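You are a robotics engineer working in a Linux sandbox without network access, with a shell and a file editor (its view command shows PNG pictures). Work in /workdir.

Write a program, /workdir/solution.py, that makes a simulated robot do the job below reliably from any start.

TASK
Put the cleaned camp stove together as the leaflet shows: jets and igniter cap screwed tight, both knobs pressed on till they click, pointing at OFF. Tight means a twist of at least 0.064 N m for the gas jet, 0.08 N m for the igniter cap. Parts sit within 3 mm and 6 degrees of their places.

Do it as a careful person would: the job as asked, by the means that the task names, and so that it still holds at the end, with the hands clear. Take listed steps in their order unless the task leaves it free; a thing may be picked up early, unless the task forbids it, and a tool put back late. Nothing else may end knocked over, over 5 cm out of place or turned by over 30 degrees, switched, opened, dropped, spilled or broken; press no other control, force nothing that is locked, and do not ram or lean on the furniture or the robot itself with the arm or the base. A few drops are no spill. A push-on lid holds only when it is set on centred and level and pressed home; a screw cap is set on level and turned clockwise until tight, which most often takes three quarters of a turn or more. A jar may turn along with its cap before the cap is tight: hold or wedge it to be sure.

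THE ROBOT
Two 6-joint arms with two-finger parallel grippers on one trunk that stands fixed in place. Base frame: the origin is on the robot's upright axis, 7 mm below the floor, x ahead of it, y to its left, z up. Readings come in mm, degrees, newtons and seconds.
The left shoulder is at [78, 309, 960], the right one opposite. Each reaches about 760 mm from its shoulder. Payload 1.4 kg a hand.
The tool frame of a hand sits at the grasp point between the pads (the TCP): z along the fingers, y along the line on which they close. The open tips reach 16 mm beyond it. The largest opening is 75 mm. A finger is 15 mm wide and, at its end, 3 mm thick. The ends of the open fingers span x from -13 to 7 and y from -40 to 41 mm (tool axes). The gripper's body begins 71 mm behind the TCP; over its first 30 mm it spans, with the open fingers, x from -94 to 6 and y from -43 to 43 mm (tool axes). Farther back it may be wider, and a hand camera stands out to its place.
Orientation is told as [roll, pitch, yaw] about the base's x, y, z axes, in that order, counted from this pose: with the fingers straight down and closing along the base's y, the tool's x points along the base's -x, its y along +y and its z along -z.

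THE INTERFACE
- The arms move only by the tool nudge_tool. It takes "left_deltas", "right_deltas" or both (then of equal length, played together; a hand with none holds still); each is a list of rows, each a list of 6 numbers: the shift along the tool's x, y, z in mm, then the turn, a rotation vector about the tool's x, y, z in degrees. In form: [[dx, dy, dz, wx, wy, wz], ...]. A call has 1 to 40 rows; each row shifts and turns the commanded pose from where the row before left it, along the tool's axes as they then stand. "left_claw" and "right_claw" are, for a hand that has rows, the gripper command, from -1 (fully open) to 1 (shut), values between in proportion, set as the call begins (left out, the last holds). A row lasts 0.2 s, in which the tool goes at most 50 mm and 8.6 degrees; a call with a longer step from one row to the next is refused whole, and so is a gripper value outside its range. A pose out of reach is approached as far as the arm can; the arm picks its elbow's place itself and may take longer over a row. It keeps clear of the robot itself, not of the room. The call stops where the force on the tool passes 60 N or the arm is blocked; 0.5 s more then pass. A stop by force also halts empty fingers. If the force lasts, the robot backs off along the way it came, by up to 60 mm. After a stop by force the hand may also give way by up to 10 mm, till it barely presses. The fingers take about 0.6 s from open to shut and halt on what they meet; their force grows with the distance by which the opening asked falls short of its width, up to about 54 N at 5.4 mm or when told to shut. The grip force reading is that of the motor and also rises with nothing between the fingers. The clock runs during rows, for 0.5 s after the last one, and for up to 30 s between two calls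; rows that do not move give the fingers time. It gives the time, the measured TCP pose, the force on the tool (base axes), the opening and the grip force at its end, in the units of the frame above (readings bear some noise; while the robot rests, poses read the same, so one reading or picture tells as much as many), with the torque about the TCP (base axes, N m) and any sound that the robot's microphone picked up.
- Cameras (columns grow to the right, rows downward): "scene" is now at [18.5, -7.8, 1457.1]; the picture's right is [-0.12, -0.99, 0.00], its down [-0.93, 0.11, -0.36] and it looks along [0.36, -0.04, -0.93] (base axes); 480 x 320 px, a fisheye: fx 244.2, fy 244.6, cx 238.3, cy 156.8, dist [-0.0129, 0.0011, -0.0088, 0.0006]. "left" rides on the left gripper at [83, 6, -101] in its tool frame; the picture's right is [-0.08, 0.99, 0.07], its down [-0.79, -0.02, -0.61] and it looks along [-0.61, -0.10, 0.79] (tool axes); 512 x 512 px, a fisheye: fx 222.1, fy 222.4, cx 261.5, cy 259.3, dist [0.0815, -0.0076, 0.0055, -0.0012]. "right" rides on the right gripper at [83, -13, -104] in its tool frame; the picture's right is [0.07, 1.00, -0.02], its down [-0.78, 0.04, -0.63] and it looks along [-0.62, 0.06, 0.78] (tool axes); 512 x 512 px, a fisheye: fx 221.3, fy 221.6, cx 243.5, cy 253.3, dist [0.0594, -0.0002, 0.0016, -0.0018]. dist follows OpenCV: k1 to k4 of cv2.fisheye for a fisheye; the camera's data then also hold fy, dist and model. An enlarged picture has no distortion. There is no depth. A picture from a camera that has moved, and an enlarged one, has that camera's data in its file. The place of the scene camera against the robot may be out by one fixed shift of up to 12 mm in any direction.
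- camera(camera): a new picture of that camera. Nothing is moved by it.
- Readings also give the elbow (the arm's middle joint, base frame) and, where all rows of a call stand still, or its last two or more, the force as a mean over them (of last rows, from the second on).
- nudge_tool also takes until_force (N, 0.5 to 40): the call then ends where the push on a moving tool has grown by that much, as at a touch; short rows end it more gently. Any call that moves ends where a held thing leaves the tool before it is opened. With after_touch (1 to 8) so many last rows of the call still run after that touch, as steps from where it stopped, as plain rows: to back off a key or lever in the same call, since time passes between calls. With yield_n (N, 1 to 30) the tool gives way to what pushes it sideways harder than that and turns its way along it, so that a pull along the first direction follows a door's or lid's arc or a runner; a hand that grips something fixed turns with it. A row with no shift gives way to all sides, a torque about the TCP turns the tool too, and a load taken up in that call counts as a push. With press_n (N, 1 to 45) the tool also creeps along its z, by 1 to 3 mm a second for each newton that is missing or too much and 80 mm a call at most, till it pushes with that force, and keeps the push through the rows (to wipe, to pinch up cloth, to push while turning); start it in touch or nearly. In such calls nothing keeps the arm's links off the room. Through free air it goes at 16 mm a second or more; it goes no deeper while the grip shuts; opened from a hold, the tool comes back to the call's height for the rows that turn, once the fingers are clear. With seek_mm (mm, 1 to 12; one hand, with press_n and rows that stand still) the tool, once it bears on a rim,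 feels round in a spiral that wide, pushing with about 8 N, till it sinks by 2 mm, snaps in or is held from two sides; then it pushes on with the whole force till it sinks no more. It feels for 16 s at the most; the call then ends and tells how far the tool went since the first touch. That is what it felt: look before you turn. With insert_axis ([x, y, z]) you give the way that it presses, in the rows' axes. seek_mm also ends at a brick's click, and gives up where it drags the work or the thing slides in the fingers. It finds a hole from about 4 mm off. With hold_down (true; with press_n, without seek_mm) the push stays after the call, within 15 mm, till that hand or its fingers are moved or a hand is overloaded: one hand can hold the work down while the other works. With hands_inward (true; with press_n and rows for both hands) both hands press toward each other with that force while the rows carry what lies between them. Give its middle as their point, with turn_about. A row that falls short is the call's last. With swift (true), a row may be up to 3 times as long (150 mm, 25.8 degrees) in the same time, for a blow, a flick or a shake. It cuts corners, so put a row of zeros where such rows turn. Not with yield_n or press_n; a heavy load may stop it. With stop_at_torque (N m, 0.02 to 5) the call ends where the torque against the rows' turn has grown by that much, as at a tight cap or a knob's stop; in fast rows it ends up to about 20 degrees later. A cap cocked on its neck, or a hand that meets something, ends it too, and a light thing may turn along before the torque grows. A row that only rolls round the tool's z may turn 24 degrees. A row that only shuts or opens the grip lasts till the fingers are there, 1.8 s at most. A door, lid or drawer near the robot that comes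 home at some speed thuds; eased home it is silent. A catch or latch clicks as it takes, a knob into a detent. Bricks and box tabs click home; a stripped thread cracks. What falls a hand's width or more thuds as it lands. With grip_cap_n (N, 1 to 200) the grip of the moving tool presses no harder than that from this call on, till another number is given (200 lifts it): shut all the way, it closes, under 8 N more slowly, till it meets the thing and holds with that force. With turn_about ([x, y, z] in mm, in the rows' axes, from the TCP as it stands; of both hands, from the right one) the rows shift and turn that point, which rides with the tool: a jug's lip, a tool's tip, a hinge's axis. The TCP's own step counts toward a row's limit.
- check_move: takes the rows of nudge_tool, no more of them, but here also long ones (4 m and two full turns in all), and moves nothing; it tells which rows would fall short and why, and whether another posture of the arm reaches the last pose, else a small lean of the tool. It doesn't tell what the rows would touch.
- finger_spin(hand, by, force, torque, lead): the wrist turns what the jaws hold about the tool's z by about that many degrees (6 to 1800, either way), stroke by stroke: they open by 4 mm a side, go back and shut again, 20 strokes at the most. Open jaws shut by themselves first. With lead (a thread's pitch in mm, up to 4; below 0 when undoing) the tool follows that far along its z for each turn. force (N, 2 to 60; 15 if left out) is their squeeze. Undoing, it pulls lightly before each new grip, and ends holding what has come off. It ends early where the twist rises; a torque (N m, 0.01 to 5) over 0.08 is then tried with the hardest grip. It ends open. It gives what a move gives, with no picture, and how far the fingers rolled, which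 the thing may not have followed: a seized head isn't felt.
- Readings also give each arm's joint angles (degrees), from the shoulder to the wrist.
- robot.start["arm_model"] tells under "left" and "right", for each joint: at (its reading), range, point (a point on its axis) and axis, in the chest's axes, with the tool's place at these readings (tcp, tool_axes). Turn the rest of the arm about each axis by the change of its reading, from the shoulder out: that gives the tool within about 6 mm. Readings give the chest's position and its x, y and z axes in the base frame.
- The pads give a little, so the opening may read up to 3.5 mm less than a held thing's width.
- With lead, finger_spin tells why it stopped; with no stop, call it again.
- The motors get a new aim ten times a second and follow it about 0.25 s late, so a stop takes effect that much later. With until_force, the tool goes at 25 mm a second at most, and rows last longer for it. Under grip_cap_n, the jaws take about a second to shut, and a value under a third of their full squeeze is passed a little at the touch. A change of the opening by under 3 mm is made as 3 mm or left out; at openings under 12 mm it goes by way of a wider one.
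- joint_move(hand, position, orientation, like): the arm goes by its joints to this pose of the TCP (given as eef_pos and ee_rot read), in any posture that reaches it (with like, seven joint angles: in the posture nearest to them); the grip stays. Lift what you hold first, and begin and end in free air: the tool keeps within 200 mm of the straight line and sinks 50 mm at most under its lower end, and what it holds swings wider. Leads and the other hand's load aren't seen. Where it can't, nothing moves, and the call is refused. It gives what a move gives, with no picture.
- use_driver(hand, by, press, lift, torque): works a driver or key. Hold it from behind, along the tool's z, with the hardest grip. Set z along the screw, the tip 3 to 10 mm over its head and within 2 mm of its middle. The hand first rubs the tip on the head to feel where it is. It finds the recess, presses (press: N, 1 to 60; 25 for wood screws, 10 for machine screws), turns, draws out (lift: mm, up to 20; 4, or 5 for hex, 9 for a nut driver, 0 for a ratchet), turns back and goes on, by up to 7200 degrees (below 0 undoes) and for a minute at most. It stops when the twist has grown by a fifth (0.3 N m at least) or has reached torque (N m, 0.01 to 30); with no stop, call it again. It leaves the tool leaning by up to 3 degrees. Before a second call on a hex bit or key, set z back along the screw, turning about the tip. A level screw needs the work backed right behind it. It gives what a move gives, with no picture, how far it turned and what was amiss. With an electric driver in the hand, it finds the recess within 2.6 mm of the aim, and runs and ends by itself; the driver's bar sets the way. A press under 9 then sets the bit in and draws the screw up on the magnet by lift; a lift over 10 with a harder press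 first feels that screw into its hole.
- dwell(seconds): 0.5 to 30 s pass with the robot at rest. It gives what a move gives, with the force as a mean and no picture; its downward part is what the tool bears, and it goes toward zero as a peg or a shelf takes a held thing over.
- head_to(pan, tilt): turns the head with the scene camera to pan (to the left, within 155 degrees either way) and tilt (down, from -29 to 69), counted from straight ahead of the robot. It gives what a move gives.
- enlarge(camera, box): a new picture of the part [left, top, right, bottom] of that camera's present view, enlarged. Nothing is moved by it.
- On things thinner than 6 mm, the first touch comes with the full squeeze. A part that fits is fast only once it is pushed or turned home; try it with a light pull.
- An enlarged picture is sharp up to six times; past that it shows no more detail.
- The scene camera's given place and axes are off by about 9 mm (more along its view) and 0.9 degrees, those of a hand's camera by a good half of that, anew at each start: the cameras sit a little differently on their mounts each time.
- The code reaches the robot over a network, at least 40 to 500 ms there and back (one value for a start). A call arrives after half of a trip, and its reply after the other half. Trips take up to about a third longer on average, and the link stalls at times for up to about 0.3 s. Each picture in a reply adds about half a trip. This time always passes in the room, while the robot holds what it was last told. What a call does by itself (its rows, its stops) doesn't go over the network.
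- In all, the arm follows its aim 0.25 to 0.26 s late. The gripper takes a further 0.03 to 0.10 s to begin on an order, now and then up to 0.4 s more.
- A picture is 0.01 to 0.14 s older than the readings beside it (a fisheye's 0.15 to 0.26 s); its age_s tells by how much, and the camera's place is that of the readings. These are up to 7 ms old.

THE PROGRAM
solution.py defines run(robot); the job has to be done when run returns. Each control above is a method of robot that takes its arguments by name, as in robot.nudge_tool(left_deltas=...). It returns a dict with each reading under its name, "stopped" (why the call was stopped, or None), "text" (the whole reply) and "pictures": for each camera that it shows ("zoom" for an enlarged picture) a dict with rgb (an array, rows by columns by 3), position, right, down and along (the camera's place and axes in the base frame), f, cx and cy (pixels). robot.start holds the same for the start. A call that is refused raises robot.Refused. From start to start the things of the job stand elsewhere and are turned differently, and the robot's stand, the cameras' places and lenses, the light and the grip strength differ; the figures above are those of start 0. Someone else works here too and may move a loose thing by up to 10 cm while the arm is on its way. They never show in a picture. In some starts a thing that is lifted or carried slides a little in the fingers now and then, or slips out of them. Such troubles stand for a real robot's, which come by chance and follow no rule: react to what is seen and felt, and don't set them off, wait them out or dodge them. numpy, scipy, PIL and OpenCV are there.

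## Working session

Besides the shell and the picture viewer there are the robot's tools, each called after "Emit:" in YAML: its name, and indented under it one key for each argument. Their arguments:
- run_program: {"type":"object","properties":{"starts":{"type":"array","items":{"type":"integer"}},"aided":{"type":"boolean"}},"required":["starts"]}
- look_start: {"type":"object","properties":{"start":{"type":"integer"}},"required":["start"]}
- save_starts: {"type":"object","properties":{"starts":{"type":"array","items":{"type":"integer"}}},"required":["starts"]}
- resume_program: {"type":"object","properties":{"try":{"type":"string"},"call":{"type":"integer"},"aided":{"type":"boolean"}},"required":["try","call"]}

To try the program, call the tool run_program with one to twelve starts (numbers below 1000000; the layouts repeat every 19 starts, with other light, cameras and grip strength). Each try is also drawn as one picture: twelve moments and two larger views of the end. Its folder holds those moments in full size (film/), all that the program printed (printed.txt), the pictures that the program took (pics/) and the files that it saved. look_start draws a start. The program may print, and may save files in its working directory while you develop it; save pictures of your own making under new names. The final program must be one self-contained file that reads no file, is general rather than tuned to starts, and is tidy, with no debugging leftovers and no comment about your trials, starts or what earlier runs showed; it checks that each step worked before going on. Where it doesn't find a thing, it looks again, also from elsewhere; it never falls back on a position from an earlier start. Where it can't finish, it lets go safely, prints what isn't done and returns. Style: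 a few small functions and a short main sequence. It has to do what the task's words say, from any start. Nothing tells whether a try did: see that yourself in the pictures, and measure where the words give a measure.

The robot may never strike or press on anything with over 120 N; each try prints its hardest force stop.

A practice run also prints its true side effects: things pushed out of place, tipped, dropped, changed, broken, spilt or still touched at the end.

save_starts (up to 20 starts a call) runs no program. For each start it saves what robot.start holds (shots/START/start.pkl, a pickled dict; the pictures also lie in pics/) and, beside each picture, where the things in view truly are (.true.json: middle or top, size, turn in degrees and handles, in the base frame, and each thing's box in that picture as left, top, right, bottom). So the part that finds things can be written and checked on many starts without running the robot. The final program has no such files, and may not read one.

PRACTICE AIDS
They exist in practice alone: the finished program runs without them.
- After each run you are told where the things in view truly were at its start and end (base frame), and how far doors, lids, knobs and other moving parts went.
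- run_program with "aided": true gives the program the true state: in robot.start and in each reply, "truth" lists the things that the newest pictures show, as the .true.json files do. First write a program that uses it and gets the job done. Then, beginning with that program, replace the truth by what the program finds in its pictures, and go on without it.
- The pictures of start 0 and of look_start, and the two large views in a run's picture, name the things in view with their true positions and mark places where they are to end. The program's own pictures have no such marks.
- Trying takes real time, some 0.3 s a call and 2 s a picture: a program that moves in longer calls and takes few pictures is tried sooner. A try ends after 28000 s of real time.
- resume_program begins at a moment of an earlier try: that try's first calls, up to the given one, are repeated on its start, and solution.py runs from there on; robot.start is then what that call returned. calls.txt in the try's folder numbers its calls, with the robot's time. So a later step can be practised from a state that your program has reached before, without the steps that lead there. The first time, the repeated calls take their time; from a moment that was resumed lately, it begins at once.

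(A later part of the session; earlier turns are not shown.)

```bash
cd /workdir; dev/L 023_start11 | grep -v STATE
```

```text
[7 t5] stove [np.float64(0.27), np.float64(0.74)]
[11 t5] spot igniter cap 1.64 [ 0.6  0.2 -0.3  0.   0. ]
[11 t5] spot small pan support 1.61 [ 0.2 -0.8 -0.3  0.2  0. ]
[11 t5] spot large pan support 1.6 [ 0.8 -0.7 -0.3 -0.2  0. ]
[11 t5] spot large flame ring 1.68 [-0.5 -0.5 -0.4  0.   0. ]
[11 t5] spot small flame ring 1.66 [ 0.3  0.  -0.4  0.   0. ]
[11 t5] spot large burner cap 1.67 [ 0.1 -0.4 -0.3  0.   0. ]
[11 t5] spot small burner cap 1.69 [ 0.6  0.4 -0.3  0.   0. ]
[11 t5] spot large burner head 1.31 [ 1.3 -0.6 -0.5  0.   0. ]
[11 t5] spot small burner head 1.42 [ 1.6  0.6 -0.4  0.4  0. ]
[11 t5] spot small gas knob 1.65 [ 0.5 -0.6 -0.3 -5.3  0. ]
[11 t5] spot large gas knob 1.6 [ 0.8 -0.2 -0.3  3.5  0. ]
[11 t5] spot small gas jet 1.72 [ 25.8 437.5  -0.3   0.    0. ]
[11 t5] spot large gas jet 1.71 [ 0.4 -0.3 -0.3  0.   0. ]
[26 t49] left [ 0.49 -0.35  0.78  2.46  1.98  1.  ] [-2.05 -2.16 -3.27  0.37  0.2   0.2 ] [11.43 -0.87  0.62  0.52 -0.15 -0.01]
[41 t77] right [-0.55  0.48  0.53 -0.4  -2.14 -1.99] [ 4.47 -2.01  1.4  -0.15  0.26  0.04] [-0.24 -0.45  4.85 -0.61 -0.48 -0.01]
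[41 t77] PLAN large gas jet 3.5 [ 492.89 -216.69  771.13    0.    -20.      6.07] [536.38 -64.95 820.63  -0.   -20.    55.  ]
[46 t85] seen large gas jet [-2.7  1.1  0.7  0.   0.3] to go [-0.67 -0.69 -0.95]
[49 t89] held 12.6 [-1.9  1.3  0.9  0.   0.5] vs plan [-0.22  0.41 -1.25 -0.36 -0.26 -0.06]
[52 t93] hover gap [ 2.4  1.4 18.2  0.3  0.3 -0.3] true [   3.     1.4   18.8 -124. ] sc [0.67 0.73]
[55 t96] lowered gap [-0.5  0.2  2.8  0.1  0.2  0.2] true [  -0.     0.6    2.8 -121. ] sc [0.65 0.73] F [-0.1 -0.3  5.8] M [ 0.07 -0.04  0.  ] lag [ 0.13  2.28  0.14  0.78  0.07 -0.16] open 12.6 ff 50.0
[56 t100] stroke 16 [537.81 -64.19 820.27   0.09 -24.89 105.13] [533.51 -56.79 820.26  -0.14 -25.06 -44.77]
[58 t107] turn 40 F [ 2.5 -0.4 -0.3] M [-0.13  0.08  0.04] lag [ 0.36  1.22 -2.08  2.21 -0.11  0.64] open 12.9 ff 49.6
[60 t115] turn 190 F [-7.2 -6.  -0.7] M [ 0.11 -0.03  0.03] lag [ 0.34  0.77 -0.39  0.64 -0.19  0.3 ] open 12.9 ff 50.0
[62 t123] turn 340 F [-4.4 -4.4 -0.6] M [-0.08  0.12  0.06] lag [ 0.35  1.07 -1.67  1.89 -0.01  0.96] open 12.6 ff 50.1
[64 t131] turn 490 F [-6.7 -5.2  0.5] M [ 0.14 -0.06  0.05] lag [ 0.3   0.46  0.27  0.23 -0.09  0.6 ] open 12.6 ff 49.7
[66 t139] turn 640 F [-8.5 -6.  -0.1] M [ 0.1  -0.11  0.05] lag [ 0.41  0.36  0.17  0.49 -0.08  0.71] open 12.9 ff 50.1
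[68 t147] turn 790 F [-7.8 -6.3 -1. ] M [ 0.05 -0.09  0.05] lag [ 0.35  0.42  0.24  0.27 -0.1   0.54] open 12.6 ff 49.8
[70 t155] turn 940 F [-7.5 -6.2 -0.4] M [0.04 0.05 0.17] lag [ 0.21  0.45  0.05  0.36 -0.01  0.83] open 12.6 ff 49.9
[80 t173] twist 1090 [0.09 0.1  0.13 0.12 0.19 0.18] 0.135 gap [ 0.2  0.3 -0.1  0.1 -0.2 -0.1] true [  -0.     0.6   -0.2 -122. ] sc [0.68 0.73]
[84 t179] LEFT large gas jet gap [-0.3 -0.2  0.5  0.1 -0.1  0. ] true [  -0.     0.6   -0.2 -122. ] sc [0.66 0.72]
[85 t185] PLAN small gas jet 6.6 [521.63 223.07 770.66   0.   -10.   -83.78] [522.78 101.34 818.7   -0.62 -10.04 -14.96]
[90 t194] seen small gas jet [-0.3  1.8  0.9  0.   0.3] to go [-1.27  0.59 -1.29]
[93 t197] held 12.6 [-0.3  1.1  2.1  0.   0.5] vs plan [ 0.3   0.08 -1.56 -0.64 -0.16  0.26]
[96 t201] hover gap [ 1.1 -1.9 11.1 -0.7 -0.6 -0.3] true [   1.1   -2.2   11.8 -134. ] sc [0.65 0.67]
[99 t205] lowered gap [-0.5 -1.4  6.6 -0.1 -0.   0.4] true [   0.2   -1.1    6.8 -133. ] sc [0.64 0.68] F [-0.7  1.   4.9] M [ 0.07  0.06 -0.01] lag [ 0.13  2.08  0.03 -0.36  0.41  0.1 ] open 12.6 ff 50.5
[102 t209] hover gap [ 1.2 -0.9 17.8  0.3 -0.2 -0.2] true [   1.2   -1.2   17.8 -134. ] sc [0.64 0.68]
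[105 t213] lowered gap [ 0.1  0.7  2.7  0.3 -0.  -0.3] true [   0.4    0.9    2.8 -134. ] sc [0.65 0.69] F [ 1.3 -1.7  3.4] M [0.04 0.   0.01] lag [-0.08  2.23 -0.02  0.01  0.17  0.09] open 12.6 ff 49.9
[106 t216] stroke 20 [524.96 103.06 820.04  -0.18  -5.09  75.12] [ 525.4   104.26  820.05    0.16   -4.88 -114.91]
[108 t225] turn 40 F [ 8.8 -3.9  0.5] M [0.09 0.18 0.04] lag [ 0.12 -0.89  0.21  0.06  0.09 -0.34] open 12.6 ff 49.9
[110 t234] turn 230 F [-4.9  2.  -0.4] M [ 0.   -0.02  0.03] lag [ 0.13 -0.76 -0.    0.06  0.08 -0.42] open 12.6 ff 49.9
[112 t243] turn 420 F [ 1.9 -0.6  0.6] M [-0.02  0.03  0.05] lag [ 0.13 -0.88 -0.03  0.21  0.28 -0.53] open 12.6 ff 49.8
[114 t252] turn 610 F [-1.7  0.3  0.4] M [0.   0.09 0.03] lag [ 0.14 -0.81 -0.12  0.24 -0.13 -0.59] open 12.9 ff 50.2
[116 t261] turn 800 F [ 8.6 -3.9  0.2] M [0.06 0.19 0.05] lag [ 0.07 -0.72 -0.37  0.59 -0.02 -0.5 ] open 12.9 ff 49.7
[118 t270] turn 990 F [ 6.1 -3.5  0.4] M [0.07 0.04 0.16] lag [ 0.08 -0.85 -0.05  0.52  0.12 -1.4 ] open 12.6 ff 49.5
[128 t290] twist 1180 [0.11 0.2  0.21 0.07 0.15 0.16] 0.15000000000000002 gap [ 0.4 -0.  -0.3  0.1  0.1  0.3] true [   0.4    0.9   -0.2 -134. ] sc [0.62 0.64]
[132 t295] LEFT small gas jet gap [ 0.2 -0.1 -0.3 -0.2  0.2 -0.7] true [   0.4    0.9   -0.2 -134. ] sc [0.62 0.63]
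[133 t301] PLAN large burner head 3.0 [ 527.13 -305.82  770.97    0.    -20.     23.04] [535.52 -61.27 819.37  -0.35 -20.18 -14.99]
[138 t309] seen large burner head [ 0.4  1.5  0.1 -0.4  0.7] to go [-1.35 -2.61 -0.77]
[140 t311] seen large burner head [ 0.5 -0.8  0.2 -0.7  0.6] to go [ 0.73 -2.34  0.49]
[143 t315] held 56.8 [ 0.5  1.8  1.5 -0.1  0.9] vs plan [-0.41  0.03  0.83 -0.1  -0.65 -0.93]
[146 t319] hover gap [-2.1 -0.7 26.7 -0.3  0.4  0.3] true [-2.4 -2.  27.   1. ] sc [0.65 0.7 ]
[149 t324] lowered gap [ 0.4  0.8 -0.8  0.1 -0.1  0. ] true [-0.4 -1.1  0.   0. ] sc [0.68 0.69] F [-0.6 -0.8  2.8] M [0.01 0.08 0.05] lag [-0.12  1.69  0.8   0.33 -0.38  0.26] open 56.8 ff 50.7
[153 t329] LEFT large burner head gap [-0.2  1.6 -1.  -0.1  0.2 -0.2] true [-0.2  0.9  0.   0. ] sc [0.68 0.65]
[154 t336] STOPOVER 6.8571299525830405 3.257658659739577 2.1994305401901455 [490.31 336.03 747.69   0.     0.    30.  ]
[159 t347] seen small burner head [-0.   5.3  1.4  0.9  0.6] to go [-0.11  4.31  0.1 ]
[161 t349] seen small burner head [0.1 5.4 1.3 0.8 0.8] to go [-0.25  1.11  1.7 ]
[164 t353] held 45.4 [-1.   3.1  3.4 -0.1  0.7] vs plan [ 0.17 -0.87  1.6  -0.91  0.02  0.67]
[168 t365] PLAN small burner head 2.4 [489.9  334.27 770.66   0.   -10.    69.85] [521.47 104.17 815.52  -0.26 -10.42 -44.89]
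[173 t375] seen small burner head [-1.6  3.5  0.8 -0.1  0.5] to go [-1.13  1.64 -0.38]
[176 t379] held 45.4 [-1.5  3.3  1.9 -0.2  1.2] vs plan [ 1.23  1.26  1.44  0.53 -0.02 -0.2 ]
[179 t384] hover gap [-0.5 -3.3 21.4 -0.2  0.1 -3.6] true [-1.4 -3.6 22.  -3. ] sc [0.65 0.63]
[182 t389] lowered gap [ 1.6  0.4 -1.  -0.1 -0.1  0. ] true [1.1 0.  0.  0. ] sc [0.65 0.69] F [-4.5  1.5  1.5] M [ 0.    0.   -0.01] lag [-0.29  1.36  0.79 -0.16 -0.09 -0.01] open 44.8 ff 47.3
[185 t393] hover gap [-0.6 -2.6 16.1 -0.1  0.2 -0.1] true [-1.1 -2.8 17.   0. ] sc [0.65 0.66]
[188 t397] lowered gap [ 0.5  0.1 -1.1 -0.3  0.2  0.1] true [0.1 0.1 0.  0. ] sc [0.65 0.69] F [-2.6  1.8  0.3] M [-0.02 -0.06  0.03] lag [-0.31  1.13  0.1   0.46 -0.46 -0.43] open 44.8 ff 47.2
[192 t402] LEFT small burner head gap [ 0.2  0.1 -1.1  0.   0.5  0.1] true [0.1 0.1 0.  0. ] sc [0.66 0.66]
[193 t408] PLAN large flame ring 2.6 [ 421.98 -277.72  772.07   -0.    -20.      4.06] [535.01 -62.65 834.52  -0.12 -20.26   4.91]
[198 t415] seen large flame ring [-1.5 -0.2 -0.1  0.   0.8] to go [-0.68 -0.9   0.74]
[201 t419] held 56.6 [-1.3  0.6  0.3  0.   1.2] vs plan [-0.56  0.35  0.79 -0.79  0.06  0.04]
[204 t423] hover gap [ 1.1 -1.8 18.4  0.2  0.6  0. ] true [  1.7  -2.5  19.3 144. ] sc [0.68 0.73]
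[207 t427] lowered gap [ 0.   1.1  1.   0.3 -0.   0.1] true [  0.9  -0.5   2.3 144. ] sc [0.7  0.74] F [-0.6  0.2  4.6] M [-0.08  0.02 -0.01] lag [ 0.06  1.68  1.02  0.11 -0.32  0.33] open 56.3 ff 48.4
[211 t432] LEFT large flame ring gap [ 0.1  0.2 -1.6 -0.4  0.1 -0. ] true [  0.9  -0.5  -0.7 145. ] sc [0.69 0.7 ]
[212 t438] PLAN small flame ring 1.6 [427.7  292.78 771.6    0.   -10.     9.07] [521.48 103.95 831.63  -0.32 -10.31 -24.86]
[217 t446] seen small flame ring [-0.9  3.6 -0.1  0.   0.3] to go [0.36 0.85 0.34]
[220 t450] held 45.4 [-0.2  2.   0.6  0.   1. ] vs plan [ 0.74  0.28  1.23  0.38  0.01 -0.02]
[223 t453] hover gap [ 0.6 -4.3 14.  -0.1 -0.1  0.6] true [ -0.2  -5.1  15.3 -51. ] sc [0.68 0.68]
[226 t457] lowered gap [ 0.   1.3  1.2 -0.2 -0.  -0.4] true [ -0.7  -0.    2.3 -52. ] sc [0.69 0.69] F [-2.3 -0.8  3.2] M [0.01 0.01 0.01] lag [-0.28  1.32  1.21 -0.61 -0.17 -0.43] open 45.4 ff 50.0
[230 t463] LEFT small flame ring gap [-0.4  0.7 -1.4 -0.5  0.4  0.3] true [  0.4   0.9  -0.7 -53. ] sc [0.67 0.68]
[231 t468] PLAN large burner cap 2.3 [ 467.65 -355.16  768.14    0.    -20.     -3.93] [535.84 -63.77 845.75  -0.14 -20.3   24.95]
[236 t475] seen large burner cap [-1.9  0.6  1.6  0.   1.1] to go [-0.5  -0.37  0.86]
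[239 t479] held 57.1 [-1.6  0.3  2.9  0.   1. ] vs plan [-0.33  0.38  0.92 -1.07 -0.9   0.07]
[242 t483] hover gap [-0.1 -1.2 14.8 -0.5  0.5  0.4] true [  0.8  -1.5  14.3 -70. ] sc [0.69 0.67]
[245 t487] lowered gap [ 0.   0.9 -0.1  0.4  0.  -0.4] true [  0.    1.6  -0.7 -70. ] sc [0.7  0.69] F [-4.7 -2.9  3. ] M [ 0.14 -0.02 -0.01] lag [0.11 1.46 0.86 0.32 0.61 0.19] open 57.1 ff 49.5
[249 t493] LEFT large burner cap gap [-0.7  0.1 -0.3 -0.1 -0.1 -0. ] true [ -0.    0.6  -0.7 -70. ] sc [0.7  0.71]
[250 t498] PLAN small burner cap 3.8 [408.93 411.87 767.65   0.   -10.   -63.74] [521.23 104.15 843.78  -0.08 -10.19 -24.9 ]
[255 t506] seen small burner cap [-2.1  4.6  2.1  0.   0.4] to go [-1.1   1.57 -0.02]
[258 t510] held 45.4 [-2.6  3.   3.   0.   0.2] vs plan [-0.31  1.7  -0.16 -0.15 -0.48 -0.14]
[261 t514] hover gap [ 0.2 -2.4 17.2  0.  -0.2  0. ] true [   0.1   -2.1   17.3 -111. ] sc [0.72 0.71]
[264 t518] lowered gap [ 0.6 -0.4 -0.9  0.2 -0.1  0. ] true [   1.3   -0.2   -0.7 -111. ] sc [0.69 0.72] F [ 7.1 -2.4  6.8] M [0.04 0.17 0.04] lag [-0.13  1.68  0.92 -0.36  0.25 -0.35] open 45.4 ff 50.2
[268 t524] LEFT small burner cap gap [-0.2 -1.3 -0.8 -0.  -0.   0.1] true [   0.2   -1.1   -0.7 -111. ] sc [0.71 0.72]
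[269 t529] PLAN large pan support 2.6 [ 606.65 -272.85  793.14    0.    -25.     15.24] [487.05 -67.25 840.57  -0.06 -25.42   4.91]
[274 t538] seen large pan support [-0.8  1.1  0.2  0.6  0.6] to go [-1.87 -2.46 -2.7 ]
[276 t540] seen large pan support [-0.6 -2.   0.3  0.3  0.6] to go [ 1.97 -2.19  3.9 ]
[278 t542] seen large pan support [-0.7 -2.2  0.3  0.3  0.6] to go [-0.11 -1.32  0.17]
[281 t546] held 5.9 [-0.8  0.7  5.8  0.6  2.5] vs plan [-0.79 -0.19  0.1  -0.25 -0.06 -0.11]
[284 t550] hover gap [-0.7 -5.7 21.2 -1.1  0.2  0.5] true [  -0.6   -5.3   20.  -179. ] sc [0.69 0.67]
[287 t555] lowered gap [-0.   0.3 -0.6  0.  -0.1 -0.2] true [  -0.     0.6    0.  -180. ] sc [0.7  0.67] F [1.3 1.1 2.2] M [-0.11  0.05 -0.05] lag [-0.01  0.47  0.24 -1.22  0.29  0.2 ] open 5.9 ff 49.5
[291 t562] LEFT large pan support gap [ 0.1 -0.2 -0.9  0.  -0.  -0.1] true [   0.9   -0.5    0.  -180. ] sc [0.7  0.66]
[292 t567] PLAN small pan support 2.1 [587.3  348.46 792.95  -0.   -15.    -0.19] [471.7   98.42 838.23  -0.25 -15.07   5.1 ]
[297 t575] seen small pan support [1.2 5.4 2.7 0.  0.9] to go [-1.58  2.92 -3.25]
[299 t578] seen small pan support [0.8 5.6 3.2 0.  0.8] to go [0.06 2.07 4.58]
[301 t580] seen small pan support [ 0.8  5.6  3.  -0.   0.9] to go [2.13 0.14 2.62]
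[303 t583] seen small pan support [ 1.1  5.4  3.2 -0.   0.9] to go [ 1.47  0.13 -0.44]
[306 t586] held 5.9 [-0.2  4.4 10.  -0.4  1.8] vs plan [ 0.68 -1.06  1.54 -0.83 -0.46 -0.  ]
[309 t591] hover gap [ 4.6 -8.3 18.3 -1.2 -0.6 -0.4] true [   4.6   -7.5   17.  -180. ] sc [0.7  0.65]
[312 t596] lowered gap [-0.9  1.3 -0.7  0.  -0.1 -0. ] true [  -0.6    1.     0.  -180. ] sc [0.69 0.66] F [-1.6 -0.4 -0.9] M [ 0.1   0.07 -0.01] lag [-0.28  0.47 -0.03 -0.44  0.93 -0.17] open 5.9 ff 50.1
[315 t600] hover gap [-3.9 -5.7 15.6 -1.3  0.5  0.3] true [  -3.1   -4.8   13.  -180. ] sc [0.68 0.64]
[318 t604] lowered gap [-0.5 -0.2 -0.6  0.1 -0.2 -0. ] true [   0.3   -0.1    0.  -180. ] sc [0.7  0.66] F [ 1.8 -0.1  1.9] M [0.   0.14 0.02] lag [ 0.2   0.25 -0.25 -0.47  0.4  -0.14] open 5.9 ff 50.3
[322 t611] LEFT small pan support gap [-0.4 -0.2 -0.8  0.1 -0.2 -0.1] true [   0.3   -0.1    0.  -180. ] sc [0.71 0.65]
[322 t611] PLAN igniter cap 2.2 [484.9  408.1  769.68   0.     0.   -13.72] [425.04  10.49 816.16   0.07  -0.12  24.91]
[327 t621] seen igniter cap [-1.6  5.4  2.3  0.   0.5] to go [-0.84  2.43 -2.02]
[329 t623] seen igniter cap [-1.6  5.8  2.6  0.   0.5] to go [-0.89 -0.24  0.87]
[332 t627] held 24.6 [-1.6  5.   2.9  0.   0.7] vs plan [-0.15  0.28  1.21  0.43  0.08 -0.06]
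[335 t631] hover gap [ 2.4 -3.  21.2 -0.6 -0.4 -0.5] true [  3.1  -2.9  22.  126. ] sc [0.69 0.69]
[338 t636] lowered gap [-0.5  0.6  5.6 -0.3 -0.   0.1] true [  0.3  -0.7   6.  122. ] sc [0.69 0.69] F [-0.7  0.2  3.5] M [ 0.   -0.02 -0.07] lag [-0.22  1.66  0.72 -0.47  0.87  0.17] open 24.6 ff 49.6
[339 t640] stroke 20 [425.94  11.95 814.75   0.16  -0.05  55.26] [ 425.56   11.49  814.75   -0.16    0.02 -134.74]
[341 t648] turn 40 F [ 6.1 -5.2 -0.8] M [ 0.07 -0.01  0.02] lag [ 0.07 -1.15  0.53 -0.2  -0.23 -0.49] open 24.9 ff 50.1
[343 t657] turn 230 F [ 1.3 -1.   0.3] M [-0.05 -0.13  0.04] lag [ 0.12 -1.19  0.48 -0.12 -0.06 -0.65] open 24.9 ff 49.4
[345 t666] turn 420 F [ 5.5 -5.   0.3] M [0.07 0.09 0.05] lag [ 0.06 -1.08  0.41 -0.05  0.3  -0.61] open 24.6 ff 50.3
[347 t675] turn 610 F [ 4.9 -6.  -0.5] M [ 0.1  -0.04  0.07] lag [ 0.1  -1.28  0.75 -0.37  0.28 -0.86] open 24.9 ff 49.4
[349 t684] turn 800 F [ 0.7 -0.3 -0.1] M [0.05 0.01 0.07] lag [ 0.12 -1.09  0.45 -0.18  0.2  -0.54] open 24.9 ff 49.5
[351 t693] turn 990 F [-0.4 -0.3  0.6] M [ 0.06 -0.05  0.53] lag [ 0.04 -1.19  0.68  0.11  0.28 -3.17] open 24.6 ff 49.7
[355 t703]   TEXT nudge_tool stopped in row 9 (left hand): the held thing left the tool; the commanded pose is now the measured one
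[356 t704] TROUBLE stopped in row 9 (left hand): the held thing left the tool; the commanded pose is now the measured one
[363 t714] stove [np.float64(0.33), np.float64(0.67)]
[368 t714] spot igniter cap 1.66 [-2.8 -0.   5.4  0.   0. ]
[369 t714] spot small gas knob 1.61 [ 1.  -0.  -0.2  5.5  0. ]
[370 t714] spot large gas knob 1.64 [ 0.3 -0.6 -0.3 -4.5  0. ]
[370 t714] PLAN igniter cap 1.8 [422.69  10.35 820.92   0.    -5.   -34.59] [424.69  10.07 814.56   0.    -5.    14.96]
[375 t731] seen igniter cap [0.6 1.7 0.2 0.  0.3] to go [-0.02  1.44 -1.9 ]
[378 t736] held 24.6 [0.3 3.2 2.2 0.  0.3] vs plan [ 0.1   0.46 -1.72 -0.66  0.14 -0.55]
[381 t740] hover gap [-0.7  0.6  0.  -0.4  0.3 -0. ] true [  0.3  -0.7   1.  176. ] sc [0.66 0.68]
[384 t744] lowered gap [-0.5  0.6 -0.  -0.1  0.1  0.1] true [  0.3  -0.7   1.  177. ] sc [0.7  0.68] F [ 1.5 -1.4 -2. ] M [-0.08  0.06 -0.1 ] lag [ 0.23 -0.38 -0.11  1.54  0.43  0.19] open 24.4 ff 49.8
[385 t748] stroke 20 [423.88  10.47 816.57   0.25   0.01  54.99] [ 423.49   10.01  816.57   -0.24   -0.05 -135.01]
[387 t756] turn 40 F [ 3.9 -3.7 -0.9] M [ 0.02 -0.03  0.49] lag [ 0.43 -0.81  0.34  0.45  0.31 -3.08] open 24.4 ff 49.8
[389 t765] turn 230 F [ 4.3 -4.5  0.2] M [0.07 0.07 0.5 ] lag [ 0.38 -0.92  0.46  0.33  0.58 -2.91] open 24.4 ff 49.8
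[391 t774] turn 420 F [ 1.5 -1.5  0.5] M [-0.01  0.01  0.54] lag [ 0.34 -0.88  0.45  0.31  0.47 -3.04] open 24.4 ff 50.2
[393 t783] turn 610 F [ 6.  -5.5  1.5] M [0.03 0.06 0.55] lag [ 0.41 -1.11  0.82 -0.04  0.68 -2.98] open 24.4 ff 49.9
[395 t792] turn 800 F [ 1.1 -0.1 -0.4] M [-0.11 -0.05  0.46] lag [ 0.34 -1.07  0.71  0.04  0.47 -3.14] open 24.4 ff 50.2
[397 t799]   TEXT nudge_tool stopped in row 13 (left hand): the held thing left the tool; the commanded pose is now the measured one
[398 t800] TROUBLE stopped in row 13 (left hand): the held thing left the tool; the commanded pose is now the measured one
[405 t811] stove [np.float64(0.32), np.float64(0.68)]
[410 t811] spot igniter cap 1.66 [-0.4  0.1  1.5  0.   0. ]
[411 t811] spot small gas knob 1.61 [ 0.9 -0.  -0.2  4.5  0. ]
[412 t811] spot large gas knob 1.65 [ 0.3 -0.6 -0.3 -5.6  0. ]
[412 t811] PLAN igniter cap 2.0 [424.96  10.23 817.1    0.    -5.   -14.82] [424.85  10.18 814.37   0.    -5.    14.98]
[417 t828] seen igniter cap [-0.6  0.3  0.5  0.   0.2] to go [-0.81  0.53 -1.65]
[420 t832] held 24.6 [-1.9  1.1  2.5  0.   0.2] vs plan [ 0.47  0.73 -1.01  0.3   0.02  0.32]
[423 t835] hover gap [-0.7  0.6 -0.2 -0.2  0.2  0.1] true [  0.4   0.3   0.  150. ] sc [0.66 0.67]
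[426 t839] lowered gap [-0.6  0.7 -0.1 -0.1 -0.   0.2] true [  0.4   0.3   0.  150. ] sc [0.66 0.69] F [ 2.9 -2.9 -1.7] M [-0.06 -0.04 -0.01] lag [ 0.1  -0.5   0.02  1.42  0.24 -0.1 ] open 24.6 ff 50.1
[427 t843] stroke 20 [424.11  10.2  816.62   0.23   0.01  55.02] [ 423.73    9.74  816.62   -0.22   -0.05 -134.98]
[429 t851] turn 40 F [ 0.4 -0.6  0.2] M [-0.04 -0.08  0.45] lag [ 0.38 -1.12  0.74  0.04  0.11 -3.17] open 24.4 ff 50.1
[431 t859]   TEXT nudge_tool stopped in row 13 (left hand): the held thing left the tool; the commanded pose is now the measured one
[432 t860] TROUBLE stopped in row 13 (left hand): the held thing left the tool; the commanded pose is now the measured one
[439 t870] stove [np.float64(0.34), np.float64(0.68)]
[444 t870] spot igniter cap 1.66 [-0.5 -0.1  1.5  0.   0. ]
[445 t870] spot small gas knob 1.61 [ 1.  -0.  -0.2  6.2  0. ]
[446 t870] spot large gas knob 1.64 [ 0.3 -0.6 -0.2 -6.1  0. ]
[446 t870] PLAN igniter cap 2.0 [424.87  10.1  817.06   0.    -5.   -14.69] [424.65  10.12 814.56   0.    -5.    14.93]
[451 t887] seen igniter cap [-0.3  0.6  0.3  0.   0.2] to go [ 0.46  1.91 -1.81]
[453 t890] seen igniter cap [0.6 2.  0.5 0.  0.2] to go [-0.2  -0.76  1.58]
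[456 t893] held 24.6 [-0.3  3.   2.3  0.   0.3] vs plan [-0.1  -0.28  1.4   0.1   0.06 -0.16]
[459 t897] hover gap [-0.7  0.7 -0.1 -0.4  0.1 -0. ] true [  0.4   0.3   0.  149. ] sc [0.66 0.68]
[462 t901] lowered gap [-0.5  0.8 -0.2  0.  -0.1  0.4] true [  0.4   0.3   0.  149. ] sc [0.7  0.68] F [ 2.1 -1.2 -1. ] M [-0.04  0.01 -0.03] lag [ 0.23 -0.4  -0.2   1.69  0.44 -0.01] open 24.6 ff 49.9
[463 t905] stroke 20 [423.75  10.35 816.53   0.23  -0.02  54.95] [ 423.37    9.89  816.53   -0.23   -0.02 -135.05]
[465 t913] turn 40 F [ 2.4 -2.5 -1.2] M [-0.03 -0.06  0.44] lag [ 0.38 -1.17  0.79  0.05  0.14 -3.15] open 24.4 ff 50.0
[467 t920]   TEXT nudge_tool stopped in row 13 (left hand): the held thing left the tool; the commanded pose is now the measured one
[468 t921] TROUBLE stopped in row 13 (left hand): the held thing left the tool; the commanded pose is now the measured one
FAILED stopped in row 13 (left hand): the held thing left the tool; the commanded pose is now the measured one
```

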